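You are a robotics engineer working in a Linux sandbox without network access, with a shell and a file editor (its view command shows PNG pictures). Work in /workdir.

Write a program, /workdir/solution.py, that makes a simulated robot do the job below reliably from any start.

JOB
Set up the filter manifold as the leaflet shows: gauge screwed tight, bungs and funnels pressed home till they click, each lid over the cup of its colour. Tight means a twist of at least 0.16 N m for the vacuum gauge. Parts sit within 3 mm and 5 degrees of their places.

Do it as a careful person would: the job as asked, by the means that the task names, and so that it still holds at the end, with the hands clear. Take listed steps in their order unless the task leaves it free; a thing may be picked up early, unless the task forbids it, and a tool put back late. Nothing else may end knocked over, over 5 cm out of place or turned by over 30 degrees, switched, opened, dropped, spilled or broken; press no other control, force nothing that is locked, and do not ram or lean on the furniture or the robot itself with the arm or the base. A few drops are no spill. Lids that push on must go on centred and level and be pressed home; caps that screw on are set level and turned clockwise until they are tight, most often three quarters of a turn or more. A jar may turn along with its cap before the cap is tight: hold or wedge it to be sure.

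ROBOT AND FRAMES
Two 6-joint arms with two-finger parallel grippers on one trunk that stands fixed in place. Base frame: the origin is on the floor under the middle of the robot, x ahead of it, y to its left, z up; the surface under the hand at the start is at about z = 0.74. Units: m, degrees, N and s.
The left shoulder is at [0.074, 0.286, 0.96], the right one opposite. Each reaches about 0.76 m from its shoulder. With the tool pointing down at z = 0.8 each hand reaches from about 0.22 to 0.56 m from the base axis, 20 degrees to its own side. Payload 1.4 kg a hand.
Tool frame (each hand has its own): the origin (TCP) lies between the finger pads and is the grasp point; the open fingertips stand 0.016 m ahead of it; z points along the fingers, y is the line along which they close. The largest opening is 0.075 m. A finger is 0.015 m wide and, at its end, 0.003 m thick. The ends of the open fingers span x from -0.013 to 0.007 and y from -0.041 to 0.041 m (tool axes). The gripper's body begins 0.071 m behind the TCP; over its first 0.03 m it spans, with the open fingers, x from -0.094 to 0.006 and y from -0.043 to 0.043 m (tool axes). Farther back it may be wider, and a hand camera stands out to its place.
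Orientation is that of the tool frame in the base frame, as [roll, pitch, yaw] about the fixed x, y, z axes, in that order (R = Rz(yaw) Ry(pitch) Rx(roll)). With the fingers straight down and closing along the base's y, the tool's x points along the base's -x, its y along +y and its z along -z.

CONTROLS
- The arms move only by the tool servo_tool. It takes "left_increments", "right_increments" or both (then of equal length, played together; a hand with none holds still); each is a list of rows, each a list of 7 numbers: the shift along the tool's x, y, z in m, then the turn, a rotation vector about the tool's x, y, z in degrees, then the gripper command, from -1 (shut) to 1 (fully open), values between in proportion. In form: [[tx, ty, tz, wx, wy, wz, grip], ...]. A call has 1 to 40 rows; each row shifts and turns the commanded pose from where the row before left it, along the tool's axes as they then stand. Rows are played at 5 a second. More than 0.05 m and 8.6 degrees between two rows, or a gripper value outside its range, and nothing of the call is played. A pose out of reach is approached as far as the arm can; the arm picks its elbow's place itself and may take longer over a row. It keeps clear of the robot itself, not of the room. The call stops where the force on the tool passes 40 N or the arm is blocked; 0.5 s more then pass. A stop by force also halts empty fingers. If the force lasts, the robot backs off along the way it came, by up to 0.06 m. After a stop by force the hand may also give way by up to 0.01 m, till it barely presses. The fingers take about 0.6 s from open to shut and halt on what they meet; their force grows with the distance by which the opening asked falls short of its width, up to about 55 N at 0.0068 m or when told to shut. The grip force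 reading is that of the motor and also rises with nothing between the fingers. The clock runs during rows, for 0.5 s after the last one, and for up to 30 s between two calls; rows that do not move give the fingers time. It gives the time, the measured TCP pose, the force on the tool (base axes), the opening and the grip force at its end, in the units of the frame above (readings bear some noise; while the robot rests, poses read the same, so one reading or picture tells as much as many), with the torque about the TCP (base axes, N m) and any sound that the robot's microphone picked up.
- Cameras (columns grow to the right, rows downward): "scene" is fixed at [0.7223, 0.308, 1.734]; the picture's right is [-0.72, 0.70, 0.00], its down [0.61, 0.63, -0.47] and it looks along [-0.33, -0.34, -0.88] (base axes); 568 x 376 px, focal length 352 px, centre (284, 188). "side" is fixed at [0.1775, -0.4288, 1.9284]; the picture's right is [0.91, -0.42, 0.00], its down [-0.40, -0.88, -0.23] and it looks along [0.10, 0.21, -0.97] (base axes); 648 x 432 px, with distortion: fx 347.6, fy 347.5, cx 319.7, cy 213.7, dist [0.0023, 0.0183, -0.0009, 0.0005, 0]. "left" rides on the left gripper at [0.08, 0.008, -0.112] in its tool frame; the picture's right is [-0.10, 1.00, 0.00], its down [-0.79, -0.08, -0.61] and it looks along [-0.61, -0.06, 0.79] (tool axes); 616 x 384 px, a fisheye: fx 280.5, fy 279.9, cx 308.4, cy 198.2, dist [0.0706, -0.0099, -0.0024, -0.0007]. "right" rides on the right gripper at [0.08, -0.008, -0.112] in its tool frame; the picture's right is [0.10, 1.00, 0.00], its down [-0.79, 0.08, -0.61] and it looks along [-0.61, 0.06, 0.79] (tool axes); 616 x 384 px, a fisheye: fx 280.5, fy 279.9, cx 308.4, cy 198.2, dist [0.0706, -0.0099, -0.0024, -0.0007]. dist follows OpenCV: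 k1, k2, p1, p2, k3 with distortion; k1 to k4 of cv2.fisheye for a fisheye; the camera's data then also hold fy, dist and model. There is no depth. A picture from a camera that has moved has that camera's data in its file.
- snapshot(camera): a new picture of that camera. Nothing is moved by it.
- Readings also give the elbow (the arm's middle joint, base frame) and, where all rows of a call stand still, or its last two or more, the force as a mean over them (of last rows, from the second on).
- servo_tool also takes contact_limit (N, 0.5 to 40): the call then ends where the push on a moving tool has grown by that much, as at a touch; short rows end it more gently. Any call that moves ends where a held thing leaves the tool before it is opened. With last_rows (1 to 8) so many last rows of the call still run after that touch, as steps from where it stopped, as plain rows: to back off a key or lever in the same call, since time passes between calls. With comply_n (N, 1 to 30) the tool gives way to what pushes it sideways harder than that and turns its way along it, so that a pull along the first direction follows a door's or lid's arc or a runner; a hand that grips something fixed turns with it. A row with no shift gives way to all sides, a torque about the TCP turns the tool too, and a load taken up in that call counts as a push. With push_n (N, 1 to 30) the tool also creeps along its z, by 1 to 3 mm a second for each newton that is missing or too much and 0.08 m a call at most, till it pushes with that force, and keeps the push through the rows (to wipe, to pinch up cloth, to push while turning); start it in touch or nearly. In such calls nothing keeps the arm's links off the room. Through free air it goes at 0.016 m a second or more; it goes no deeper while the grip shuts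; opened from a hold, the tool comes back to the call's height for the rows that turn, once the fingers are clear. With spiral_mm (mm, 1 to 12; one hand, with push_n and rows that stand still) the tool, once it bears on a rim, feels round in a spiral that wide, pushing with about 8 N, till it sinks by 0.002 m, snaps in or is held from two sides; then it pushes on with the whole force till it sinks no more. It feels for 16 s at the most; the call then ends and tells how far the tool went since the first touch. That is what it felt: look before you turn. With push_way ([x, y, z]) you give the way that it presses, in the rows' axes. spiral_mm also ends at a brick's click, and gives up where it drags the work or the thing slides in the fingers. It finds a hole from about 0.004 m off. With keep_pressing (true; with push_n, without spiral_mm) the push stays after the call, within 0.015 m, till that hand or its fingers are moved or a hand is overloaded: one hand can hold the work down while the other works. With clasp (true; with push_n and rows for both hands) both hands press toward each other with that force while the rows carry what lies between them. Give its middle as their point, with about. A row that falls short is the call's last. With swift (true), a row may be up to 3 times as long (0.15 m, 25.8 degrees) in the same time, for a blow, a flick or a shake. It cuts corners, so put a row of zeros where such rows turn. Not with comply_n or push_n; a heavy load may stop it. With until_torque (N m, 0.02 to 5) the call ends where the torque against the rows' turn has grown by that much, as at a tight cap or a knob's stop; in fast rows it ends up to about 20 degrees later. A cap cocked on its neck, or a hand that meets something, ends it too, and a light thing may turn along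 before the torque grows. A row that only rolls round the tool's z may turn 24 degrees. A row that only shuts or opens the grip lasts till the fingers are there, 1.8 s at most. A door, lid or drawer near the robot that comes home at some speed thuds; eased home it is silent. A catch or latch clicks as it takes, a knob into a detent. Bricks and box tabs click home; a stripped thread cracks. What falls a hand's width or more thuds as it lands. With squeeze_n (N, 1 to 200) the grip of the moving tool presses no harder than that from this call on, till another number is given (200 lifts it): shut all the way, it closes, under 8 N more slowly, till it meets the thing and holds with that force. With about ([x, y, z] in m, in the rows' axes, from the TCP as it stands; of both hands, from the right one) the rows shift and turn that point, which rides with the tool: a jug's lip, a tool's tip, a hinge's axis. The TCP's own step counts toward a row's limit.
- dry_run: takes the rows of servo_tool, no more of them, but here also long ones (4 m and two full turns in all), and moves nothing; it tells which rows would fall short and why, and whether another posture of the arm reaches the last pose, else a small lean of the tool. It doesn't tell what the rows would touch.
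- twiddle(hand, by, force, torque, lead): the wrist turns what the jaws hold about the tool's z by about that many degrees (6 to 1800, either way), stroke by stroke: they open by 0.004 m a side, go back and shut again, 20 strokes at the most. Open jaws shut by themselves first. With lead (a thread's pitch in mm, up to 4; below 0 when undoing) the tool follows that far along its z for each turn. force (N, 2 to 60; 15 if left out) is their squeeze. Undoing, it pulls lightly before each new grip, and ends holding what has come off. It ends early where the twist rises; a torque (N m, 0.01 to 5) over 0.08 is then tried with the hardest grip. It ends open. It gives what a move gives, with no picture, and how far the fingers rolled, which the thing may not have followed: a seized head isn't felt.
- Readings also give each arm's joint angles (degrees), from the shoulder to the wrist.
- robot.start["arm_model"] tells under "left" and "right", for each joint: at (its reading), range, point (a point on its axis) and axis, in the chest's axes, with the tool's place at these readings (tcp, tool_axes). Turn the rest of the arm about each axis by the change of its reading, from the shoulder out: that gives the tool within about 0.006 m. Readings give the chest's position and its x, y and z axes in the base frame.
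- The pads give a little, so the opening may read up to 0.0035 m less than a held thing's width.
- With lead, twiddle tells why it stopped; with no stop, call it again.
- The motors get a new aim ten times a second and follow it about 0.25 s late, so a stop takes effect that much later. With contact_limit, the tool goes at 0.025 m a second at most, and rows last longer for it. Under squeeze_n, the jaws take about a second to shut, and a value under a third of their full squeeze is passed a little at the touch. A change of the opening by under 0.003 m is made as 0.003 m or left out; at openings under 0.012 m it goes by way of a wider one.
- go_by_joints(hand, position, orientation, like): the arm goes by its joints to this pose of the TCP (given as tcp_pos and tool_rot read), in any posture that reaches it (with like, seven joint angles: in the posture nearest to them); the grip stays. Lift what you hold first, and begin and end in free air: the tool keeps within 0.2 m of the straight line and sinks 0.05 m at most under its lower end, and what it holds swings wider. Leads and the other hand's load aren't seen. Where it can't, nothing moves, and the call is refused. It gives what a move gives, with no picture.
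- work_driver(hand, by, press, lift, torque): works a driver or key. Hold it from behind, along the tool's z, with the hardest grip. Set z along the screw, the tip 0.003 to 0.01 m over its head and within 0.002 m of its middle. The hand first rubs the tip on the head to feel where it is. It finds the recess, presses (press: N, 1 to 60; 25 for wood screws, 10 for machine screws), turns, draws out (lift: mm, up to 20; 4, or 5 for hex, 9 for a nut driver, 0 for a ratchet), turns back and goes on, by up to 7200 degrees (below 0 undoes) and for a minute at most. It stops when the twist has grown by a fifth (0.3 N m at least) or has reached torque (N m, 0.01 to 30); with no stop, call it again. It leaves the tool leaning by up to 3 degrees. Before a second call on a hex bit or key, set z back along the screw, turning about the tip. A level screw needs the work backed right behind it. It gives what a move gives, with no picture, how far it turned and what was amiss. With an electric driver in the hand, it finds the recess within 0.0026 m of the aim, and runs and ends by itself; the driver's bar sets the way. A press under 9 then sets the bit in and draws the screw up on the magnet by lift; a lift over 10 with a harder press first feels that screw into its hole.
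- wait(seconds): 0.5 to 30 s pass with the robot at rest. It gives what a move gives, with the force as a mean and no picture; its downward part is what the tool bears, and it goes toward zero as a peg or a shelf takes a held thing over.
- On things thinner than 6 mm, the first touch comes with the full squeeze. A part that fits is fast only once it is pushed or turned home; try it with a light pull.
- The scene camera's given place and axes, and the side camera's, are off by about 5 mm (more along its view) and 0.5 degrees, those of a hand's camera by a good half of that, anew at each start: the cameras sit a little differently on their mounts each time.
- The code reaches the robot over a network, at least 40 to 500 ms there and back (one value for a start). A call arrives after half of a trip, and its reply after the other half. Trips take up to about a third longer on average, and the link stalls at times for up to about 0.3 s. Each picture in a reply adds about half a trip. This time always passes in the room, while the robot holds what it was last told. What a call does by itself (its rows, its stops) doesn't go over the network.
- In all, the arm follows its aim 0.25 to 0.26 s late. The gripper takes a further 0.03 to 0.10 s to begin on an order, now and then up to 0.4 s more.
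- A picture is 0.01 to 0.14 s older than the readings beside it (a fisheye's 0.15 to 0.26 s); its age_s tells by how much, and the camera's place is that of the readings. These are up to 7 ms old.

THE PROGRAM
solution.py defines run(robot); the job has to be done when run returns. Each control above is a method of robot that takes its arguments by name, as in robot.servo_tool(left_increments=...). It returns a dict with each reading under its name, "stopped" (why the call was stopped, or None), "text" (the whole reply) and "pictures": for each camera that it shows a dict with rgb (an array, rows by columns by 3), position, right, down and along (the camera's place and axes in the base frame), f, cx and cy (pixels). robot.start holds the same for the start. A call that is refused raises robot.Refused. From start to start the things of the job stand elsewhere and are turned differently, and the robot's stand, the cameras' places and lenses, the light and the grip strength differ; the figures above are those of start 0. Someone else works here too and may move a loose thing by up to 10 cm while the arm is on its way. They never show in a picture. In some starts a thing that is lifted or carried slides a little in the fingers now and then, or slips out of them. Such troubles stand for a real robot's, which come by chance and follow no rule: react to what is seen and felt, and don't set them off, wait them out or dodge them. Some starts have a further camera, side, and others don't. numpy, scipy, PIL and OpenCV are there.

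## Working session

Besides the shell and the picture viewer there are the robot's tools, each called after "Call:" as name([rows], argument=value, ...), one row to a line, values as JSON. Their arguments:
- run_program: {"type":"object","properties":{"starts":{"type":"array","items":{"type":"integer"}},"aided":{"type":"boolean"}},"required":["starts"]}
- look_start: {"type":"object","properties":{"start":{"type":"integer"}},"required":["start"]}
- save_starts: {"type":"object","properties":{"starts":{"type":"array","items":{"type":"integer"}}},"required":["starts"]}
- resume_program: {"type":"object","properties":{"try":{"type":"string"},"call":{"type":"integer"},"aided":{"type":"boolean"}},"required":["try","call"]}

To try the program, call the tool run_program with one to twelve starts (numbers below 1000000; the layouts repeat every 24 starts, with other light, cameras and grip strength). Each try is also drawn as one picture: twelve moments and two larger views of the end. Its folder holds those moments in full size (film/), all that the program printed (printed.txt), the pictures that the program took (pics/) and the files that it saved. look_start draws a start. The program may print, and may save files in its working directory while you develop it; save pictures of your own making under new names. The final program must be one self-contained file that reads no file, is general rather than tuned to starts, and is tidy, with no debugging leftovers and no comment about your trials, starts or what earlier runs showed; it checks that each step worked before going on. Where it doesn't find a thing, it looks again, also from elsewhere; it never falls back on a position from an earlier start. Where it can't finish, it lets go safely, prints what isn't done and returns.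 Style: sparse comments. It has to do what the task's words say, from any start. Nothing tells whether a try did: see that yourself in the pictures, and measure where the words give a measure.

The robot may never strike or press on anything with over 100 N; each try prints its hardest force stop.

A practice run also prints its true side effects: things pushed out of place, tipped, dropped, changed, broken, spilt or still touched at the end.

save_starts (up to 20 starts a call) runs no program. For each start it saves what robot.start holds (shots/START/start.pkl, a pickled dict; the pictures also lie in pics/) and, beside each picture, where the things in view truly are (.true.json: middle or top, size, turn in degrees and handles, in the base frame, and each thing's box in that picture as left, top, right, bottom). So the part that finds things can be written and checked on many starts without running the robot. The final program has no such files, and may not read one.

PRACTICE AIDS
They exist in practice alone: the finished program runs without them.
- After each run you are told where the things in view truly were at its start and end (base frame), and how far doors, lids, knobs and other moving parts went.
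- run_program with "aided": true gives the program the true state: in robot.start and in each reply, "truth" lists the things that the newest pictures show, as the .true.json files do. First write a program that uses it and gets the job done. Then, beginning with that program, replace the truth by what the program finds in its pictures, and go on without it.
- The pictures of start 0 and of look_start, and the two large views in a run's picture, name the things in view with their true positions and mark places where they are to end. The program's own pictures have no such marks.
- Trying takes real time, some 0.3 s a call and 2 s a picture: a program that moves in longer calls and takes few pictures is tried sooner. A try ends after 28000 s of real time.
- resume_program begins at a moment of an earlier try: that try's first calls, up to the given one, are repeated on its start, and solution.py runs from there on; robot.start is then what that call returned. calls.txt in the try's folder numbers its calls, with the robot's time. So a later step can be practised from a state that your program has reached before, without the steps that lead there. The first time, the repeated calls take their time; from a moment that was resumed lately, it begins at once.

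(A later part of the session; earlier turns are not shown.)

```bash
cd /workdir; cat src/a_geom.py src/b_body.py src/c_view.py
```

```text
"""Sets up the filter manifold: gauge, bungs, supports, discs, funnels, lids."""
import contextlib

import cv2
import numpy as np
import scipy.sparse as sparse
from scipy.sparse.csgraph import connected_components, dijkstra
from scipy.spatial import ConvexHull
from scipy.spatial.transform import Rotation

TABLE = 0.74
X, Y, Z = np.eye(3)
SIDE = {"left": 1, "right": -1}
OPEN = 0.075


# ---------------------------------------------------------------- geometry

def norm(v):
    return np.linalg.norm(v, axis=-1)


def unit(v):
    return v / (norm(v)[..., None] + 1e-12)


def flat(v):
    return np.asarray(v) * [1, 1, 0]


def spin(vector):
    return Rotation.from_rotvec(vector).as_matrix()


def rotvec(matrix):
    return Rotation.from_matrix(matrix).as_rotvec()


def turn(axis, degrees):
    """Rotation about coordinate axis 0, 1 or 2, for any array of angles."""
    a = np.radians(degrees)
    i, j = (axis + 1) % 3, (axis + 2) % 3
    R = np.zeros(np.shape(a) + (3, 3))
    R[..., axis, axis] = 1
    R[..., i, i] = R[..., j, j] = np.cos(a)
    R[..., j, i] = np.sin(a)
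    R[..., i, j] = -R[..., j, i]
    return R


def skew(v):
    return np.cross(np.eye(3), np.asarray(v)[..., None, :])


def angle(a, b):
    return np.degrees(np.arctan2(norm(np.cross(a, b)), np.sum(a * b, -1)))


def heading(v):
    return np.degrees(np.arctan2(v[..., 1], v[..., 0]))


def align(a, b):
    """The least rotation that takes direction a to b."""
    return spin(unit(np.cross(a, b)) * np.radians(angle(a, b)))


def tool(yaw, pitch):
    """Fingers down, leaning by pitch toward yaw; the camera trails behind."""
    return turn(2, yaw) @ turn(1, 180 - np.asarray(pitch))


# ---------------------------------------------------------------- kinematics

UPPER, FORE, FORE_BEND = 0.264, np.hypot(0.245, 0.06), np.arctan2(0.06, 0.245)
WRIST, TCP_OFFSET = 0.074, np.array([0.044, 0, 0.1663])
LOW = np.array([-148, -88, 2, -88, 2, -118])
HIGH = np.array([173, 118, 175, 88, 178, 118])


def limits(zero):
    """The joints' range: both the true angles and their readings have to keep to it."""
    return LOW + np.maximum(zero, 0), HIGH + np.minimum(zero, 0)


def shoulder(hand):
    return np.array([0.06, 0.3 * SIDE[hand], 0.96])


def chain(hand, q):
    """Tool pose, then a point on each joint's axis and these axes."""
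    s = SIDE[hand]
    base = turn(2, -s * q[..., 0])
    out, across = base[..., 0], base[..., 1]
    slope = q[..., 1] + q[..., 2] - 90
    upper, fore = np.radians(q[..., 1, None]), np.radians(slope[..., None]) - FORE_BEND
    wrist = base @ turn(1, slope + q[..., 3])
    R = wrist @ turn(2, s * (q[..., 4] - 90)) @ turn(0, -s * q[..., 5]) @ turn(1, 90)
    p1 = shoulder(hand) + 0.02 * out
    p2 = p1 + UPPER * (np.sin(upper) * out + np.cos(upper) * Z)
    p3 = p2 + FORE * (np.cos(fore) * out - np.sin(fore) * Z)
    p4 = p3 + WRIST * wrist[..., 0]
    points = np.stack([p1 - 0.02 * out, p1, p2, p3, p4, p4], -2)
    axes = np.stack([-s * base[..., 2], across, across, across, s * wrist[..., 2], -s * R[..., 2]], -2)
    return p4 + R @ TCP_OFFSET, R, points, axes


def ik(hand, p, R, zero=0.0):
    """Joint angles and their margin to the limits in degrees (below 0: out of reach)."""
    s = SIDE[hand]
    w = p - R @ TCP_OFFSET - shoulder(hand)
    yaw = np.arctan2(w[..., 1], w[..., 0])
    across = np.cos(yaw)[..., None] * R[..., 1, :] - np.sin(yaw)[..., None] * R[..., 0, :]
    pitch = np.arctan2(-R[..., 2, 2], np.cos(yaw) * R[..., 0, 2] + np.sin(yaw) * R[..., 1, 2])
    pitch = np.where(pitch < -np.pi / 2, pitch + 2 * np.pi, pitch)
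    r = np.hypot(w[..., 0], w[..., 1]) - 0.02 - WRIST * np.cos(pitch)
    z = w[..., 2] + WRIST * np.sin(pitch)
    stretch = (r * r + z * z - UPPER ** 2 - FORE ** 2) / (2 * UPPER * FORE)
    bend = np.arccos(np.clip(stretch, -1, 1))
    lean = np.arctan2(r, z) - np.arctan2(FORE * np.sin(bend), UPPER + FORE * np.cos(bend))
    elbow = bend + FORE_BEND
    q = np.degrees(np.stack([-s * yaw, lean, elbow, pitch - lean - elbow + np.pi / 2,
                             np.pi / 2 + s * np.arcsin(np.clip(across[..., 2], -1, 1)),
                             -s * np.arctan2(across[..., 0], across[..., 1])], -1))
    low, high = limits(zero)
    margin = np.minimum(np.minimum(q - low, high - q).min(-1), np.degrees(bend) / 2 - 4)
    return q, np.where(stretch > 1, 100 * (1 - stretch), margin)


# ---------------------------------------------------------------- shapes

class Shape:
    """Tubes (x, inner radius, outer radius, foot, top) and convex blocks, in mm.

    Rings (x, radius, z), walls (x, then radius and z at each end) and lines are the edges that a picture shows.
    Paints (name, x, radius, z) are rings of one colour; the name None stands for the part's own colour.
    """

    def __init__(self, tubes=(), rings=(), walls=(), blocks=(), lines=(), paints=()):
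        self.tubes = np.reshape(tubes, (-1, 5)) / 1000
        self.rings = np.reshape(rings, (-1, 3)) / 1000
        self.walls = np.reshape(walls, (-1, 5)) / 1000
        hulls = [ConvexHull(np.array(block) / 1000) for block in blocks]
        self.blocks = [np.unique(hull.equations.round(6), axis=0) for hull in hulls]
        points, tangents = [np.zeros((0, 3))], [np.zeros((0, 3))]
        for a, b in np.reshape(lines, (-1, 2, 3)) / 1000:
            shares = np.linspace(0.12, 0.88, int(np.clip(norm(b - a) / 0.006, 4, 12)))[:, None]
            points.append(a + shares * (b - a))
            tangents.append(np.tile(unit(b - a), (len(shares), 1)))
        for x, r, z in self.rings:
            spokes = turn(2, np.arange(0, 360, 7.5 if r > 0.012 else 18))
            points.append([x, 0, z] + r * spokes[..., 0])
            tangents.append(spokes[..., 1])
        self.points, self.tangents = np.concatenate(points), np.concatenate(tangents)
        spokes = turn(2, np.arange(0, 360, 15))[..., 0]
        self.paints = {name: np.concatenate([[x, 0, z] + r * spokes for n, x, r, z in paints if n == name]) / 1000
                       for name, *_ in paints}
        self.corners = np.concatenate([[x, 0, z] + r * spokes for x, _, r, *ends in self.tubes for z in ends]
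                                      + [hull.points[hull.vertices] for hull in hulls])
        self.height = self.corners[:, 2].max()
        self.middle = (self.corners.min(0) + self.corners.max(0)) / 2
        self.size = norm(self.corners - self.middle).max()


def creases(*blocks):
    lines = []
    for hull in map(ConvexHull, blocks):
        lines += [hull.points[np.delete(hull.simplices[i], k)] for i, near in enumerate(hull.neighbors)
                  for k, j in enumerate(near) if i < j and hull.equations[i, :3] @ hull.equations[j, :3] < 0.99]
    return lines


def box(xs, ys, zs):
    return [(x, y, z) for x in xs for y in ys for z in zs]


def prism(xs, half_profile):
    return [(x, s * y, z) for x in xs for y, z in half_profile for s in (-1, 1)]


COLOURS = ("red", "green", "blue")
CUPS, PORT = (-130.5, -40.5, 49.5), 124.5
PLATES = [prism(xs, [(55, 1), (55, 11.5), (18, 48)]) for xs in ((-181.5, -169.5), (148.5, 160.5))]
PIPES = [prism((-170, 149), [(5.5, 19), (13, 26.5), (13, 37.5), (5.5, 45)]), box((160, 181.5), (-5, 5), (27, 37))]
RACK = [box((-101, 101), (-16, 16), (2, 31)), box((-115, 115), (-18, 18), (0, 3))]
SHAPES = {
    "manifold": Shape(
        tubes=[(x, *tube) for x in CUPS for tube in ((15.7, 19, 46, 80), (0, 19, 46, 60))]
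        + [(PORT, 0, 3.7, 40, 70), (PORT, 0, 8, 36, 58)],
        rings=[(x, r, z) for x in CUPS for r, z in ((19.1, 46.2), (19.1, 60), (19, 80), (15.7, 80))],
        walls=[(x, 19, foot, 19, top) for x in CUPS for foot, top in ((46, 60), (60, 80))],
        blocks=PLATES + PIPES, lines=creases(*PLATES),
        paints=[(colour, x, r, z) for colour, x in zip(COLOURS, CUPS) for r, z in ((19, 53), (10, 60))]),
    "rack": Shape(
        blocks=RACK, lines=creases(RACK[0]), rings=[(x, 6.5, 31) for x in (-85, 0, 85)],
        paints=[("slate", x, 10, 31) for x in (-85, -40, 40, 85)]),
    "gauge": Shape(
        tubes=[(0, 4, 10, 0, 18), (0, 0, 24, 17, 37)],
        rings=[(0, 10, 0), (0, 24, 17), (0, 24, 36.7), (0, 22, 37)],
        walls=[(0, 10, 0, 10, 17), (0, 24, 17, 24, 37)],
        paints=[("black", 0, 24, 26), ("black", 0, 18, 17), ("white", 0, 14, 37)]),
    "bung": Shape(
        tubes=[(0, 7.5, 13.6, 0, 17), (0, 7.5, 19, 16, 28)],
        rings=[(0, 13.6, 0.5), (0, 18.9, 15.8), (0, 19, 28), (0, 7.5, 28)],
        walls=[(0, 14, 0, 14, 16), (0, 19, 16, 19, 28)],
        paints=[("brown", 0, 14, 28), ("brown", 0, 19, 22), ("brown", 0, 13.6, 8)]),
    "support": Shape(
        tubes=[(0, 0, 5.5, 0, 30), (0, 0, 12, 26, 33), (0, 0, 19, 32, 38), (0, 0, 27, 37, 49),
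               (0, 21.3, 23.6, 48, 56)],
        rings=[(0, 5.2, 0), (0, 26.8, 37), (0, 27, 49), (0, 23.5, 56), (0, 21.4, 56), (0, 21.2, 51.2)],
        walls=[(0, 5.2, 0, 5.2, 22), (0, 10, 24, 26.8, 37), (0, 27, 37, 27, 49), (0, 23.5, 49, 23.5, 56)],
        paints=[("cream", 0, 14, 51), ("cream", 0, 27, 43), ("cream", 0, 19, 33)]),
    "disc": Shape(
        tubes=[(0, 0, 20, 0, 10)], rings=[(0, 20, 1), (0, 20, 9.7)], walls=[(0, 20, 0, 20, 10)],
        paints=[("speckled", 0, 7, 10), ("speckled", 0, 15, 10)]),
    "funnel": Shape(
        tubes=[(0, 25.5, 27.7, 0, 75)],
        rings=[(0, 27.5, 0), (0, 25.5, 0), (0, 27.5, 16), (0, 27.6, 75)],
        walls=[(0, 27.6, 0, 27.6, 16), (0, 27.6, 16, 27.6, 75)],
        paints=[("black", 0, 27.7, 8), ("black", 0, 25.5, 8), ("amber", 0, 27.7, 40), ("amber", 0, 27.7, 65)]),
    "lid": Shape(
        tubes=[(0, 0, 22, 0, 9), (0, 0, 29, 7.7, 10), (0, 0, 7, 9, 17), (0, 0, 8.8, 16, 28)],
        rings=[(0, 22, 0), (0, 29, 7.7), (0, 29, 10), (0, 8.6, 16), (0, 8.6, 28)],
        walls=[(0, 22, 0, 22, 8), (0, 8.7, 16, 8.7, 28)],
        paints=[(None, 0, 25, 10), (None, 0, 14, 10), (None, 0, 16, 0)]),
}


# A finger's sections: z, least and greatest x, thickness.
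FINGER = np.array([(-64, -95, 2, 19), (-45, -66, 9, 19), (-15, -32, 8.5, 7), (3, -15, 8, 4.3), (16, -3, 6, 2.5)])
FINGERTIP = np.array([0.0015, 0, 0.016])
PALM = box((-100, 7), (-56, 56), (-86, -63))


def finger_blocks(gap):
    sections = [box((low, high), (500 * gap, 500 * gap + thickness), [z]) for z, low, high, thickness in FINGER]
    return [np.vstack(part) * [1, s, 1] for s in (-1, 1) for part in (sections[:3], sections[2:])]


def gripper(gap):
    """The fingers and the palm in the tool frame."""
    lines = np.array([[(7.4, 2.2, 14), (8.2, 6.6, -14.7)], [(8.2, 6.6, -14.7), (9.1, 16.2, -40)],
                      [(-2.6, 0, 15), (-14.3, 0, 3)], [(-14.3, 0, 3), (-29.4, 0, -20)],
                      [(7.4, 0.6, 13), (7.4, 1.8, 13)]]) + [0, 500 * gap, 0]
    return Shape(blocks=finger_blocks(gap) + [PALM], lines=[lines, lines * [1, -1, 1]])


class Body:
    """A shape at a pose; a round part's origin is the middle of its foot."""

    def __init__(self, kind, p, R, colour=None, shape=None):
        self.kind, self.p, self.R, self.colour = kind, np.array(p, float), np.array(R, float), colour
        self.shape = shape or SHAPES[kind]
        self.quality = 0.0

    def at(self, p, R=None):
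        return Body(self.kind, p, self.R if R is None else R, self.colour, self.shape)

    def tilted(self, axis, degrees, pivot=None):
        body = self.at(self.p)
        body.move(0, spin(axis * np.radians(degrees)), self.middle if pivot is None else pivot)
        return body

    @property
    def axis(self):
        return self.R[:, 2]

    @property
    def middle(self):
        return self.p + self.R @ self.shape.middle

    @property
    def top(self):
        return self.p + self.axis * self.shape.height

    @property
    def corners(self):
        return self.p + self.shape.corners @ self.R.T

    def move(self, shift, rotation=np.eye(3), pivot=0.0):
        self.p, self.R = rotation @ (self.p - pivot) + pivot + shift, rotation @ self.R

    def edges(self, eye):
        shape, eye = self.shape, (eye - self.p) @ self.R
        points, tangents = [shape.points], [shape.tangents]
        for x, lower, foot, upper, top in shape.walls:
            away, flare = flat(eye - x * X), (upper - lower) / (top - foot)
            grazing = (lower + flare * (eye[2] - foot)) / norm(away)
            if abs(grazing) < 0.95:
                count = int(np.clip(np.hypot(top - foot, upper - lower) / 0.0025, 4, 12))
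                rises = (top - foot) * np.linspace(0.15, 0.85, count)[:, None]
                for spoke in turn(2, heading(away) + np.degrees(np.arccos(grazing)) * np.array([-1, 1]))[..., 0]:
                    points.append([x, 0, foot] + lower * spoke + rises * (Z + flare * spoke))
                    tangents.append(np.tile(unit(Z + flare * spoke), (count, 1)))
        return np.concatenate(points) @ self.R.T + self.p, np.concatenate(tangents) @ self.R.T

    def hides(self, points, eye, grow):
        """Which points the body, grown by some margin, hides from the eye."""
        start = (points - self.p) @ self.R
        way = (eye - points) @ self.R
        way[np.abs(way) < 1e-9] = 1e-9
        hidden = np.zeros(len(points), bool)
        if not np.any(norm(np.cross(self.shape.middle - start, unit(way))) < self.shape.size + 0.002):
            return hidden
        for x, inner, outer, foot, top in self.shape.tubes:
            ends = (np.array([[foot - grow], [top + grow]]) - start[:, 2]) / way[:, 2]
            first, last = np.maximum(ends.min(0), 0), np.minimum(ends.max(0), 1)
            s, w = start[:, :2] - [x, 0], way[:, :2]
            nearest = np.clip(-np.sum(s * w, 1) / np.sum(w * w, 1), first, last)
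            radii = norm(s + np.array([nearest, first, last])[..., None] * w)
            hidden |= (first < last) & (radii[0] < outer + grow) & (radii.max(0) > inner - grow)
        for planes in self.shape.blocks:
            rate = way @ planes[:, :3].T + 1e-12
            cross = (grow - start @ planes[:, :3].T - planes[:, 3]) / rate
            hidden |= np.where(rate < 0, cross, 0).max(1) < np.where(rate > 0, cross, 1).min(1)
        return hidden

    def distance(self, points):
        local = (points - self.p) @ self.R
        least = np.full(local.shape[:-1], np.inf)
        for x, inner, outer, foot, top in self.shape.tubes:
            r = np.hypot(local[..., 0] - x, local[..., 1])
            side = np.maximum(r - outer, inner - r) if inner else r - outer
            end = np.maximum(foot - local[..., 2], local[..., 2] - top)
            outside = np.hypot(np.maximum(side, 0), np.maximum(end, 0))
            least = np.minimum(least, outside + np.minimum(np.maximum(side, end), 0))
        for planes in self.shape.blocks:
            least = np.minimum(least, np.max(local @ planes[:, :3].T + planes[:, 3], -1))
        return least


TRUNK = Body("trunk", np.zeros(3), np.eye(3), shape=Shape(
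    blocks=[box((-200, 172), (-440, 440), (798, 880)), box((-200, 110), (-360, 360), (0, 1020))]))


# ---------------------------------------------------------------- pictures and outline fitting

LENS_RIM = 62
PAINTS = ("red", "green", "blue", "brown", "amber", "cream", "black", "white", "speckled", "slate", "dial")
ON_TABLE = [10, 10, 0, 0, 0, 10]
DEPTHS = (0, -0.007, 0.007)
LIKELY, AGREEING, CERTAIN = 0.27, 0.33, 0.45


class View:
    """A picture with its camera's pose and lens."""

    def __init__(self, picture):
        self.rgb = np.asarray(picture["rgb"], np.uint8)
        self.p = np.array(picture["position"], float)
        u, _, v = np.linalg.svd(np.array([picture[k] for k in ("right", "down", "along")]).T)
        self.R = u @ v
        self.focal = np.array([picture["f"], picture.get("fy", picture["f"])])
        self.centre = np.array([picture["cx"], picture["cy"]])
        self.dist = np.array(picture.get("dist", np.zeros(5)), float)
        self.fisheye = picture.get("model") == "fisheye"
        self.free = np.ones(self.rgb.shape[:2], np.uint8)
        self.noise = 0.5 + float(np.percentile(norm(slopes(self.rgb[:150, 100:-100])[0]), 30))
        self.paints = None

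    def radius(self, theta):
        k = self.dist
        if self.fisheye:
            t = np.minimum(theta, 1.5) ** 2
            return theta * (1 + t * (k[0] + t * (k[1] + t * (k[2] + t * k[3]))))
        r = np.tan(np.minimum(theta, 1.3))
        t = np.minimum(r, 1.3) ** 2
        return r * (1 + t * (k[0] + t * (k[1] + t * k[4])))

    def project(self, points):
        v = (points - self.p) @ self.R
        r = np.hypot(v[..., 0], v[..., 1]) + 1e-12
        return v[..., :2] * (self.radius(np.arctan2(r, v[..., 2])) / r)[..., None] * self.focal + self.centre

    def rays(self, pixels):
        xy = (pixels - self.centre) / self.focal
        table = np.linspace(0, 1.5, 600)
        theta = np.interp(norm(xy), self.radius(table), table)[..., None]
        return np.concatenate([unit(xy) * np.sin(theta), np.cos(theta)], -1) @ self.R.T

    def shows(self, points):
        return sample(self.free, self.project(points), cv2.INTER_NEAREST) > 0

    def cover(self, body):
        """Marks what the body hides as not shown."""
        height, width = self.free.shape
        pixels = np.stack(np.meshgrid(np.arange(2, width, 4), np.arange(2, height, 4)), -1) - 0.5
        rays = self.rays(pixels)
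        hidden = body.hides(self.p + rays.reshape(-1, 3), self.p, 0.0012).reshape(pixels.shape[:2])
        hidden |= angle(rays, self.R[:, 2]) > LENS_RIM
        self.free = (cv2.resize(hidden.astype(np.float32), (width, height)) < 0.3).astype(np.uint8)

    def painted(self, paint, points):
        if self.paints is None:
            self.paints = classify(self.rgb, self.arm.white)
        return sample(self.paints, self.project(points), cv2.INTER_NEAREST) >> PAINTS.index(paint) & 1

    def edge_strength(self, pixels, normals, grain, how):
        """Gradients across and along the edges, in units of the noise; bright grain is filled in first."""
        size = np.array(self.free.shape[::-1])
        low = np.clip(pixels.min((0, 1)) - 6 - grain, 0, size - 8).astype(int)
        high = np.clip(pixels.max((0, 1)) + 7 + grain, low + 8, size).astype(int)
        patch = self.rgb[low[1]:high[1], low[0]:high[0]]
        if grain:
            kernel = cv2.getStructuringElement(cv2.MORPH_ELLIPSE, (grain, grain))
            patch = cv2.morphologyEx(patch, cv2.MORPH_OPEN, kernel)
        gx, gy = (sample(g, pixels - low, how) for g in slopes(patch))
        nx, ny = (normals / self.noise).astype(np.float32).T[:, :, None, None]
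        return [np.sqrt(np.einsum("ijk,ijk->ij", g, g)) for g in (gx * nx + gy * ny, gy * nx - gx * ny)]


def slopes(rgb):
    """Gradients of brightness and of two colour differences."""
    mix = np.float32([[0.33, 0.34, 0.33], [0.8, -0.8, 0], [-0.5, -0.5, 1.0]])
    image = cv2.GaussianBlur(cv2.transform(rgb.astype(np.float32), mix), (0, 0), 0.7)
    return cv2.Scharr(image, -1, 1, 0, scale=1 / 32), cv2.Scharr(image, -1, 0, 1, scale=1 / 32)


def classify(rgb, table):
    """One bit for each of the paints, with the table's colour taken as white."""
    image = (rgb / table).astype(np.float32)
    hue, tint, light = cv2.split(cv2.cvtColor(cv2.GaussianBlur(image, (0, 0), 1), cv2.COLOR_RGB2HSV))

    def hued(low, high, least, most=1.0):
        return ((hue - low) % 360 < high - low) & (tint > least) & (tint <= most) & (light > 0.15)

    corners = cv2.cornerMinEigenVal(image.mean(2), 5) > 0.035 ** 2
    black, white = (light < 0.42) & (tint < 0.4), (light > 0.6) & (tint < 0.1)
    patches = cv2.connectedComponents(np.uint8(light > 0.75 * cv2.dilate(light, np.ones((7, 7)))), connectivity=4)[1]
    enclosed = (np.bincount(patches.ravel()) < 8000)[patches]
    masks = [hued(-18, 6.5, 0.3), hued(115, 165, 0.22), hued(203, 235, 0.36), hued(6.5, 21, 0.3), hued(22, 46, 0.3),
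             hued(22, 65, 0.055, 0.22) & (light > 0.5), black, white, corners & (tint < 0.12) & (light > 0.25),
             hued(190, 240, 0.07, 0.36) & (light < 0.9), black | white & enclosed]
    return sum(mask.astype(np.uint16) << bit for bit, mask in enumerate(masks))


def sample(image, pixels, how=cv2.INTER_LINEAR):
    shape = pixels.shape[:-1] + image.shape[2:]
    if pixels.size == 0:
        return np.zeros(shape, image.dtype)
    table = pixels.astype(np.float32).reshape(len(pixels) if pixels.ndim > 2 else 1, -1, 2)
    return cv2.remap(image, table, None, how).reshape(shape)


class Outline:
    """The edge points of some bodies that a view shows; they move as one rigid thing."""

    def __init__(self, view, bodies, others=(), solid=True):
        self.view = view
        points, tangents = (np.concatenate(a) for a in zip(*(b.edges(view.p) for b in bodies)))
        seen = np.ones(len(points), bool)
        if solid:
            for body in bodies:
                seen[seen] = ~body.hides(points[seen], view.p, -0.0004)
            # Rings that are seen edge-on would count many times over.
            cells = view.project(points[seen]) * norm(view.p - bodies[0].middle) // 0.5 @ [1, 1e4]
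            seen[seen] = np.isin(np.arange(len(cells)), np.unique(cells, return_index=True)[1])
        self.possible = max(seen.sum(), 1)
        seen[seen] = view.shows(points[seen])
        for body in others:
            seen[seen] = ~body.hides(points[seen], view.p, 0.0012)
        self.grain = 2 * round(0.85 / norm(view.p - bodies[0].p)) + 1 if bodies[0].kind == "disc" else 0
        self.points, self.tangents = points[seen], tangents[seen]
        self.pixels = view.project(self.points)
        along = unit(view.project(self.points + 1e-4 * self.tangents) - self.pixels)
        self.normals = along[:, ::-1] * [1, -1]

    def scores(self, shifts):
        """How well the outline lies on edges after each shift in space."""
        pick = slice(None, None, len(self.points) // 130 + 1)
        pixels = self.view.project(self.points[pick, None] + shifts)
        across, along = self.view.edge_strength(pixels, self.normals[pick], self.grain, cv2.INTER_LINEAR)
        strength = np.maximum(across - along, 0)
        return np.mean(strength / (strength + 5), 0)

    def match(self, reach):
        """Offsets along the normals to the likeliest edges, with a weight for each."""
        steps = np.arange(-reach - 0.5, reach + 0.6, 0.5)
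        pixels = self.pixels[:, None] + steps[:, None] * self.normals[:, None]
        across, along = self.view.edge_strength(pixels, self.normals, self.grain, cv2.INTER_CUBIC)
        before, here, after = across[:, :-2], across[:, 1:-1], across[:, 2:]
        strength = np.maximum(here - along[:, 1:-1] - 0.7, 0) * ((here > before) & (here >= after))
        strength = strength / (strength + 3)
        best = np.argmax(strength * np.exp(-(steps[1:-1] / reach) ** 2), 1)
        a, b, c, weight = (v[np.arange(len(best)), best] for v in (before, here, after, strength))
        return steps[best + 1] + np.clip(0.25 * (c - a) / (2 * b - a - c + 1e-6), -0.25, 0.25), weight

    def jacobian(self, pivot):
        """Change of the offsets with a shift and with a turn about the pivot."""
        moved = self.view.project(self.points[:, None] + 1e-5 * np.eye(3)) - self.pixels[:, None]
        shift = np.einsum("nij,nj->ni", moved, self.normals) / 1e-5
        return np.concatenate([shift, np.cross(self.points - pivot, shift)], 1)

    def equations(self, reach):
        offsets, weights = self.match(reach)
        return offsets, weights / (1 + (2.5 * offsets / reach) ** 2)


def grid(reach, step):
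    steps = np.arange(-round(reach / step), round(reach / step) + 1) * step
    return np.stack(np.meshgrid(steps, steps, [0.0]), -1).reshape(-1, 3)


def outlines(views, bodies, others=(), solid=True):
    found = [Outline(view, bodies, others, solid) for view in views]
    return [outline for outline in found if len(outline.points) > 12]


def agreement(views, bodies, others, shifts, solid=True):
    """How well the bodies lie on edges after each of the shifts."""
    found = outlines(views, bodies, others, solid)
    shares = np.array([len(o.points) / o.possible for o in found])
    return shares @ np.reshape([o.scores(shifts) for o in found], (-1, len(shifts))) / (shares.sum() + 0.15)


def slide(views, bodies, others, shifts, solid=True):
    """Gives the bodies the best of the shifts and returns its score."""
    scores = agreement(views, bodies, others, shifts, solid)
    for body in bodies:
        body.move(shifts[np.argmax(scores - 1e-6 * norm(shifts))])
    return scores.max()


def fit(views, bodies, others, spread, frame=np.eye(3), pivot=None, solid=True, shifts=None):
    """Moves the bodies as one onto their edges and returns the share of edge points that agree.

    The spread tells how far they may be off: mm along the frame's axes, then degrees about them.
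    """
    basis = np.kron(np.eye(2), frame) * np.multiply(spread, np.repeat([0.001, np.radians(1)], 3))
    pivot, start, quality = bodies[0].middle if pivot is None else pivot, bodies[0].p, 0.0
    if shifts is not None:
        slide(views, bodies, others, shifts, solid)
    pivot, total = pivot + bodies[0].p - start, np.linalg.pinv(basis)[:, :3] @ (bodies[0].p - start)
    for reach in (3, 3, 2, 1.5, 1.5):
        found = outlines(views, bodies, others, solid)
        if not found:
            return 0.0
        offsets, weights = (np.concatenate(a) for a in zip(*(o.equations(reach) for o in found)))
        J = np.concatenate([o.jacobian(pivot) for o in found]) @ basis
        step = np.linalg.solve((J.T * weights) @ J + np.eye(6), (J.T * weights) @ offsets - total)
        total += step
        shift, rotation = (basis @ step).reshape(2, 3)
        for body in bodies:
            body.move(shift, spin(rotation), pivot)
        pivot = pivot + shift
        quality = np.mean((np.abs(offsets) < 0.9) & (weights > 0.12))
    return quality


def across(view, point, reach, depths):
    """Shifts that carry a point across the picture with little change of its height, at each depth."""
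    ray = unit(point - view.p)
    plane = grid(reach, max(0.001, reach / 13)) @ align(Z, -ray * [1, 1, 4]).T
    return np.reshape(plane + np.outer(depths, ray)[:, None], (-1, 3))


def locate(view, guesses, others, reach, spread, frame=np.eye(3)):
    """The best fit that begins at one of the guesses, or a little nearer or farther; the first is favoured."""
    fits = []
    for guess in guesses:
        for depth in DEPTHS:
            body = guess.at(guess.p)
            body.quality = fit([view], [body], others, spread, frame, shifts=across(view, body.middle, reach, [depth]))
            fits.append(body)
    return max(fits, key=lambda body: body.quality + 0.04 * (body is fits[0]))
```

```bash
cd /workdir; cat src/d_arm.py src/e_calib.py
```

```text
# ---------------------------------------------------------------- arms

# How far the readings may be off: joint zeros and play (degrees), sag (degrees per m of lever),
# and the seats of the camera and of the shoulder (m, radians).
ZERO_SPREAD = np.array([0.6, 0.6, 0.6, 2.5, 2.5, 2.5])
PLAY_SPREAD = np.array([0.1, 0.05, 0.05, 0.12, 0.12, 0.12])
SAG, SAG_SPREAD = np.array([0, 0.5, 0.5, 5, 4, 0]), np.array([0, 0.8, 0.8, 2.5, 3, 0])
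MOUNT_SPREAD = np.repeat([0.0003, 0.003], 3)
BASE_SPREAD = np.array([0.01, 0.007, 0.004, 0.005, 0.017, 0])
HAND_MASS_AT = np.array([-0.04, 0, -0.12])
EMPTY = 0.008


class Trouble(Exception):
    """A step did not go as planned."""


class Arm:
    """One arm; poses and joint angles are the true ones, with the readings' errors taken out."""

    def __init__(self, robot, hand):
        self.robot, self.hand = robot, hand
        self.reply = robot.start
        self.grip = 2 * self.gap / OPEN - 1
        self.errors = np.zeros((4, 6))
        self.held = self.white = None
        self.heard = ""
        view = View(robot.snapshot(camera=hand)["pictures"][hand])
        p, R = self.read_pose()
        self.mount = (view.p - p) @ R, R.T @ view.R

    @property
    def gap(self):
        return self.reply[self.hand + "_finger_gap"]

    def read_pose(self):
        return (np.array(self.reply[self.hand + "_tcp_pos"]),
                Rotation.from_euler("xyz", self.reply[self.hand + "_tool_rot"], degrees=True).as_matrix())

    def read_joints(self):
        return ik(self.hand, *self.read_pose())[0]

    def levers(self, q):
        p, R, points, axes = chain(self.hand, q)
        return np.cross((p + R @ HAND_MASS_AT)[..., None, :] - points, axes)[..., 2]

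    @property
    def zero(self):
        return ZERO_SPREAD * self.errors[0]

    def bias(self, q):
        return self.zero + (SAG + SAG_SPREAD * self.errors[1]) * self.levers(q)

    def base(self):
        shift, rotation = (BASE_SPREAD * self.errors[3]).reshape(2, 3)
        R = spin(rotation)
        return shoulder(self.hand) + shift - R @ shoulder(self.hand), R

    def chain(self, q):
        shift, B = self.base()
        p, R, points, axes = chain(self.hand, q)
        return p @ B.T + shift, B @ R, points @ B.T + shift, axes @ B.T

    def fk(self, q):
        return self.chain(q)[:2]

    def ik(self, p, R):
        shift, B = self.base()
        return ik(self.hand, (p - shift) @ B, B.T @ R, self.zero)

    def reach(self, p, R, spare=0.8):
        """Joint angles for a pose, with the tool leaning outward if it has to."""
        leans = spin(np.outer(np.radians(np.arange(45)), np.cross(unit(flat(p - shoulder(self.hand))), Z)))
        q, margin = self.ik(p, leans @ R)
        return q[np.argmax(np.minimum(margin, spare))]

    @property
    def joints(self):
        q = self.read_joints()
        return q + self.bias(q)

    @property
    def pose(self):
        return self.fk(self.joints)

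    def place_view(self, view):
        """Sets the view's pose; returns its change with the arm's errors and with the view's joint play."""
        p, R, points, axes = self.chain(view.joints + self.bias(view.joints) + PLAY_SPREAD * view.play)
        shift, rotation = (MOUNT_SPREAD * self.errors[2]).reshape(2, 3)
        view.p, view.R = p + R @ (shift + spin(rotation) @ self.mount[0]), R @ spin(rotation) @ self.mount[1]
        joint = np.radians(np.concatenate([np.cross(axes, view.p - points), axes], 1).T)
        mount = np.block([[R, -skew(view.p - p) @ R], [0 * R, R]])
        base = np.block([[np.eye(3), -skew(view.p - points[0])], [0 * R, np.eye(3)]])
        sag = joint * SAG_SPREAD * self.levers(view.joints)
        return np.hstack([joint * ZERO_SPREAD, sag, mount * MOUNT_SPREAD, base * BASE_SPREAD]), joint * PLAY_SPREAD

    def view_of(self, picture):
        view = View(picture)
        view.arm, view.joints, view.play = self, self.read_joints(), np.zeros(6)
        self.place_view(view)
        return view

    def snapshot(self):
        return self.view_of(self.robot.snapshot(camera=self.hand)["pictures"][self.hand])

    def look(self):
        view = self.snapshot()
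        view.cover(Body("hand", *self.pose, shape=gripper(self.gap)))
        return view

    @property
    def clicked(self):
        return self.heard.rfind("snap") > self.heard.rfind("pop")

    @property
    def laden(self):
        return bool(self.held) and self.gap > EMPTY

    @property
    def load(self):
        p, R = self.pose
        return self.held.at(p + R @ self.held.p, R @ self.held.R)

    def hold(self, body):
        p, R = self.pose
        self.held = body.at((body.p - p) @ R, R.T @ body.R)

    def check_load(self, view):
        """Follows the held part if the view shows that it has slid; a disc's outline is too vague for that."""
        if not self.laden:
            raise Trouble("a part has slipped out")
        load, (p, R) = self.load, self.pose
        if load.kind == "disc":
            return load
        seen = locate(view, [load.tilted(R[:, 1], tilt) for tilt in (0, -9, 9)], (), 0.012, [4, 0.5, 4, 1, 3, 1], R)
        if seen.quality < 0.58:
            swings = [load.tilted(R[:, 1], tilt, p) for tilt in range(-90, 91, 15)]
            swung = locate(view, swings, (), 0.012, [4, 0.5, 4, 1, 6, 1], R)
            seen = swung if swung.quality > seen.quality + 0.12 else seen
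        still = fit([view], [self.load], (), [0.2] * 6)
        if seen.quality > max(still + 0.15, AGREEING):
            if norm(seen.middle - load.middle) > 0.002 or angle(seen.axis, load.axis) > 2.5:
                self.hold(seen)
        return self.load

    def bringing(self, target, R, shift):
        """The tool pose, turned much like R, that puts the held part at a shift from the target."""
        if angle(R @ self.held.axis, target.axis) > 25:
            raise Trouble(f"a {target.kind} has swung round in the fingers")
        R = align(R @ self.held.axis, target.axis) @ R
        return target.p + shift - R @ self.held.p, R

    def find_mount(self, views):
        """Places the camera on the hand by the outline of the open fingers."""
        fingers = Body("hand", np.zeros(3), np.eye(3), shape=gripper(OPEN))
        for view in views:
            view.p, view.R = self.mount
        slide(views, [fingers], (), grid(0.01, 0.0005) @ self.mount[1].T, solid=False)
        for _ in range(2):
            fit(views, [fingers], (), [2, 2, 2, 0.05, 0.05, 0.05], pivot=np.zeros(3), solid=False)
        views[0].cover(fingers)
        self.mount = (self.mount[0] - fingers.p) @ fingers.R, fingers.R.T @ self.mount[1]
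        for view in views:
            view.free = views[0].free
            self.place_view(view)

    def find_white(self, views):
        spots = grid(0.2, 0.01) * [1, 2, 0] + [0.45, -0.25, TABLE]
        self.white = np.median(np.concatenate([sample(v.rgb, v.project(spots[v.shows(spots)])) for v in views]), 0)

    def servo(self, rows, **options):
        """Plays the rows and tells whether the torque asked for ended them."""
        for first in range(0, len(rows), 40):
            chunk = [[*map(float, row), float(np.clip(self.grip, -1, 1))] for row in rows[first:first + 40]]
            try:
                self.reply = self.robot.servo_tool(**{self.hand + "_increments": chunk}, **options)
            except self.robot.Refused as refusal:
                raise Trouble(str(refusal)) from refusal
            self.heard += str(self.reply.get("heard") or "")
            stopped = self.reply["stopped"]
            if stopped and "torque grew" in stopped:
                return True
            if stopped:
                self.held = None if "left the tool" in stopped else self.held
                raise Trouble(stopped)
        return False

    def set_gap(self, gap, **options):
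        self.grip = 2 * gap / OPEN - 1
        self.servo(np.zeros((2, 6)), **options)

    def pressing(self, force):
        return {"push_n": force, "push_way": (-self.read_pose()[1][2]).tolist()}

    def press(self, force, seconds):
        self.servo(np.zeros((round(5 * seconds), 6)), **self.pressing(force))

    def follow(self, path, step=0.045, **options):
        """Goes through the joint angles of the path, by at most step a row."""
        knots = np.concatenate([[self.joints], path])
        fine = blend(knots, np.linspace(0, len(knots) - 1, 20 * len(knots)))
        p, R = self.fk(fine)
        twist = np.degrees(norm(rotvec(R[:-1].transpose(0, 2, 1) @ R[1:])))
        effort = np.cumsum(np.r_[0, np.maximum(norm(np.diff(p, axis=0)) / step, twist / 7.8) + 1e-9])
        q = blend(fine, np.interp(np.linspace(0, effort[-1], int(effort[-1]) + 2), effort, np.arange(len(fine))))
        p, R, _, _ = chain(self.hand, q - self.bias(q - self.bias(q)))
        rows = np.hstack([np.einsum("nji,nj->ni", R[:-1], np.diff(p, axis=0)),
                          np.degrees(rotvec(R[:-1].transpose(0, 2, 1) @ R[1:]))])
        return self.servo(np.vstack([rows, np.zeros(6)]), **options)

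    def line(self, p, R=None, step=0.02, **options):
        """Goes straight toward a pose, as far as that is possible without the wrist swinging round."""
        here, facing = self.pose
        shares = np.linspace(0, 1, 9)[1:, None]
        turns = spin(shares * rotvec(facing.T @ (facing if R is None else R)))
        path = np.array(list(map(self.reach, here + shares * (p - here), facing @ turns)))
        steady = np.all(abs(np.diff(path, axis=0, prepend=[self.joints]))[:, 3:] < [25, 12, 7], 1)
        return self.follow(path[np.logical_and.accumulate(steady)], step, **options)

    def ease(self):
        """Rises until the hand no longer bears on anything, and tells whether it had to."""
        rises = 0
        while self.reply[self.hand + "_ft_force"][2] > (4 if rises else 7) and rises < 5:
            self.line(self.pose[0] + 0.003 * Z)
            rises += 1
        return rises > 0

    def settle(self, p, R, within=0.0008):
        """Goes to a pose in spite of the joints' friction and overshoot; tells whether it touched down early."""
        R, gain, touched = self.fk(self.reach(p, R))[1], 1.0, False
        for _ in range(7):
            here, facing = self.pose
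            way, length = unit(p - here), norm(p - here)
            if norm((p - here) * [1, 1, 0.6]) < within / gain and norm(rotvec(facing.T @ R)) < 20 * within:
                break
            self.line(here + gain * max(0.65 * length, length - 0.001) * way, R, 0.01)
            covered = (self.pose[0] - here) @ way
            if self.ease():
                p, touched = flat(p) + max(p[2], self.pose[0][2] + 0.001) * Z, True
            elif length > 0.009 and covered < 0.3 * length:
                raise Trouble("the hand is held up")
            elif covered > 1.5 * length + 0.001:
                gain *= 0.65
        return touched

    def lower(self, force, depth):
        """Sinks by at most this depth and tells whether the hand or its load came to bear on something."""
        floor, height = self.pose[0][2] - depth, np.inf
        while floor < self.pose[0][2] < height - 0.002:
            height = self.pose[0][2]
            self.press(force, 0.8)
        return self.pose[0][2] > floor


def blend(rows, at):
    return np.stack([np.interp(at, np.arange(len(rows)), column) for column in np.transpose(rows)], -1)


# ---------------------------------------------------------------- calibration

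class Bundle:
    """Finds the arms' errors from features that several hand pictures share."""

    def __init__(self, arms, views):
        self.arms, self.views = arms, views
        sift = cv2.SIFT_create(700, contrastThreshold=0.025, enable_precise_upscale=True)
        rays, looks = [], []
        for view in views:
            keys, look = sift.detectAndCompute(cv2.cvtColor(view.rgb, cv2.COLOR_RGB2GRAY),
                                               cv2.erode(view.free, np.ones((9, 9), np.uint8)))
            look = np.zeros((0, 128), np.float32) if look is None else look
            rays.append(view.rays(np.reshape([key.pt for key in keys], (-1, 2))) @ view.R)
            looks.append(np.sqrt(look / look.sum(1, keepdims=True)))
        self.rays = np.concatenate(rays)
        self.owner = np.repeat(np.arange(len(views)), [len(r) for r in rays])
        firsts = np.searchsorted(self.owner, np.arange(len(views)))
        self.pairs = np.concatenate([alike(looks[i], looks[j]) + firsts[[i, j]]
                                     for i in range(len(views)) for j in range(i)])

    def sights(self):
        """Origin and direction of every feature's ray."""
        p, R = np.array([v.p for v in self.views]), np.array([v.R for v in self.views])
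        return p[self.owner], np.einsum("nij,nj->ni", R[self.owner], self.rays)

    def link(self, tolerance, chained):
        """Makes landmarks of the matches that agree with the present poses."""
        origins, rays = self.sights()
        a, b = self.pairs.T
        base = origins[a] - origins[b]
        sweep = np.cross(rays[b], base)
        nearness = np.clip(np.sum(np.cross(rays[a], rays[b]) * sweep, 1) / (norm(sweep) ** 2 + 1e-12), 0, 8)
        good = norm(unit(rays[a] + nearness[:, None] * base) - rays[b]) < tolerance
        a, b, nearness = a[good], b[good], nearness[good]
        if chained:
            label = connected_components(sparse.coo_matrix((np.ones(len(a)), (a, b)), (len(rays),) * 2), False)[1]
            self.seen = np.nonzero(np.bincount(label)[label] >= 3)[0]
            labels, firsts, self.mark = np.unique(label[self.seen], return_index=True, return_inverse=True)
            anchors, self.nearness = self.seen[firsts], np.array([np.median(nearness[label[a] == k]) for k in labels])
        else:
            self.seen, self.mark = np.r_[a, b], np.tile(np.arange(len(a)), 2)
            anchors, self.nearness = a, nearness
        self.origins, self.ways = origins[anchors], rays[anchors]

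    def step(self, scale, more):
        """One Gauss-Newton step; more holds further normal equations on the views' poses."""
        origins, rays = (a[self.seen] for a in self.sights())
        mark, count, marks = self.mark, len(self.seen), len(self.ways)
        base = self.origins[mark] - origins
        toward = self.ways[mark] + self.nearness[mark, None] * base
        self.misses = unit(toward) - rays
        weight = 1 / np.hypot(scale, norm(self.misses))[:, None, None]
        across = (np.eye(3) - unit(toward)[:, :, None] * unit(toward)[:, None]) / norm(toward)[:, None, None]
        first = unit(np.cross(self.ways, [0.3, 0.5, 0.81]))
        second = np.cross(self.ways, first)
        by_view = weight * np.concatenate([-across * self.nearness[mark, None, None], skew(rays)], 2)
        by_mark = weight * across @ np.stack([first[mark], second[mark], base], 2)
        blocks = np.tile(np.diag([1, 1, 0.5]), (marks, 1, 1))
        np.add.at(blocks, mark, by_mark.transpose(0, 2, 1) @ by_mark)
        self.doubt = np.linalg.inv(blocks)
        doubt = sparse.bsr_matrix((self.doubt, np.arange(marks), np.arange(marks + 1)))
        A = sparse.bsr_matrix((by_view, self.owner[self.seen], np.arange(count + 1)), (3 * count, 6 * len(self.views)))
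        B = sparse.bsr_matrix((by_mark, mark, np.arange(count + 1)), (3 * count, 3 * marks))
        wanted, mixed = -(weight[:, 0] * self.misses).ravel(), A.T @ B
        moves = self.move_views((A.T @ A - mixed @ doubt @ mixed.T).toarray() + more[0],
                                A.T @ wanted - mixed @ (doubt @ (B.T @ wanted)) + more[1])
        change = (doubt @ (B.T @ wanted - mixed.T @ moves)).reshape(-1, 3)
        self.ways = unit(self.ways + change[:, :1] * first + change[:, 1:2] * second)
        self.nearness = np.clip(self.nearness + change[:, 2], 0, 12)

    def move_views(self, H, g):
        each = self.arms[0].errors.size
        shared = each * len(self.arms)
        T = np.zeros((6 * len(self.views), shared + 6 * len(self.views)))
        for i, view in enumerate(self.views):
            rows, first = slice(6 * i, 6 * i + 6), each * self.arms.index(view.arm)
            T[rows, first:first + each], T[:, shared:][rows, rows] = view.arm.place_view(view)
        unknowns = [row for arm in self.arms for row in arm.errors] + [view.play for view in self.views]
        step = np.linalg.solve(T.T @ H @ T + np.eye(T.shape[1]), T.T @ g - np.ravel(unknowns))
        for unknown, change in zip(unknowns, step.reshape(-1, 6)):
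            unknown += change
        for view in self.views:
            view.arm.place_view(view)
        return T @ step

    def solve(self, sightings=()):
        """Sightings are pairs of a view and a standing part that was found in this view alone."""
        sightings = [(self.views.index(view), unit(body.middle - view.p) @ view.R, TABLE + body.shape.middle[2],
                      f"{body.colour} {body.kind}") for view, body in sightings]
        for tolerance, chained, scales in ((0.25, False, (0.1, 0.1, 0.05, 0.05, 0.02, 0.02, 0.01, 0.01, 0.005)),
                                           (0.03, False, (0.01, 0.005, 0.003, 0.003)),
                                           (0.006, True, (0.01, 0.005, 0.003, 0.003, 0.003))):
            self.link(tolerance, chained)
            for scale in scales:
                self.step(scale, self.ties(sightings, scale / 5) if sightings else (0, 0))

    def ties(self, sightings, scale):
        """Normal equations that draw the sightings of each part together."""
        owner, rays, heights, names = map(np.array, zip(*sightings))
        origins = np.array([self.views[i].p for i in owner])
        rays = np.array([self.views[i].R @ ray for i, ray in zip(owner, rays)])
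        rays *= ((heights - origins[:, 2]) / rays[:, 2])[:, None]
        spots, J = origins + rays, np.zeros((len(rays), 3, len(self.views), 6))
        for row, i, ray in zip(J, owner, rays):
            row[:, i] = (np.eye(3) - np.outer(ray / ray[2], Z)) @ np.hstack([np.eye(3), -skew(ray)])
        J, apart = J.reshape(len(rays), 3, -1), norm(spots[:, None] - spots)
        same = (names[:, None] == names) & (owner[:, None] != owner) & (apart < 0.006 + 2 * scale)
        weights = same / (scale ** 2 + apart ** 2) * 4 / (1 + same.sum(0) + same.sum(1)[:, None])
        pulled = np.tensordot(np.diag(weights.sum(0)) - weights, J, 1)
        return np.tensordot(J, pulled, ([0, 1], [0, 1])), -np.tensordot(spots, pulled, 2)

    def landmarks(self):
        """The points that are well fixed in space."""
        agreeing = np.bincount(self.mark, norm(self.misses) < 0.003)
        good = (agreeing >= 3) & (np.sqrt(self.doubt[:, 2, 2]) < 0.006 * self.nearness ** 2)
        return self.origins[good] + self.ways[good] / self.nearness[good, None]


def alike(a, b):
    """Index pairs of descriptors that are each other's clear favourite."""
    if min(len(a), len(b)) < 2:
        return np.zeros((0, 2), int)
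    distance = 1 - a @ b.T
    rows, best = np.arange(len(a)), distance.argmin(1)
    least, runner_up = np.partition(distance, 1, axis=1)[:, :2].T
    good = (distance.argmin(0)[best] == rows) & (least < 0.5 * runner_up) & (least < 0.07)
    return np.c_[rows, best][good & (good.sum() >= 6)]


def calibrate(arms, views):
    for arm in arms:
        own = [view for view in views if view.arm is arm]
        arm.find_mount(own)
        arm.find_white(own)
    bundle = Bundle(arms, views)
    bundle.solve()
    bundle.solve([(view, body) for view in views for kind, colour in KIT if kind != "funnel"
                  for body in detect([view], kind, colour, (), 3, [0], [10, 10, 6, 1, 1, 0])
                  if body.quality > 0.42])
    return bundle.landmarks()
```

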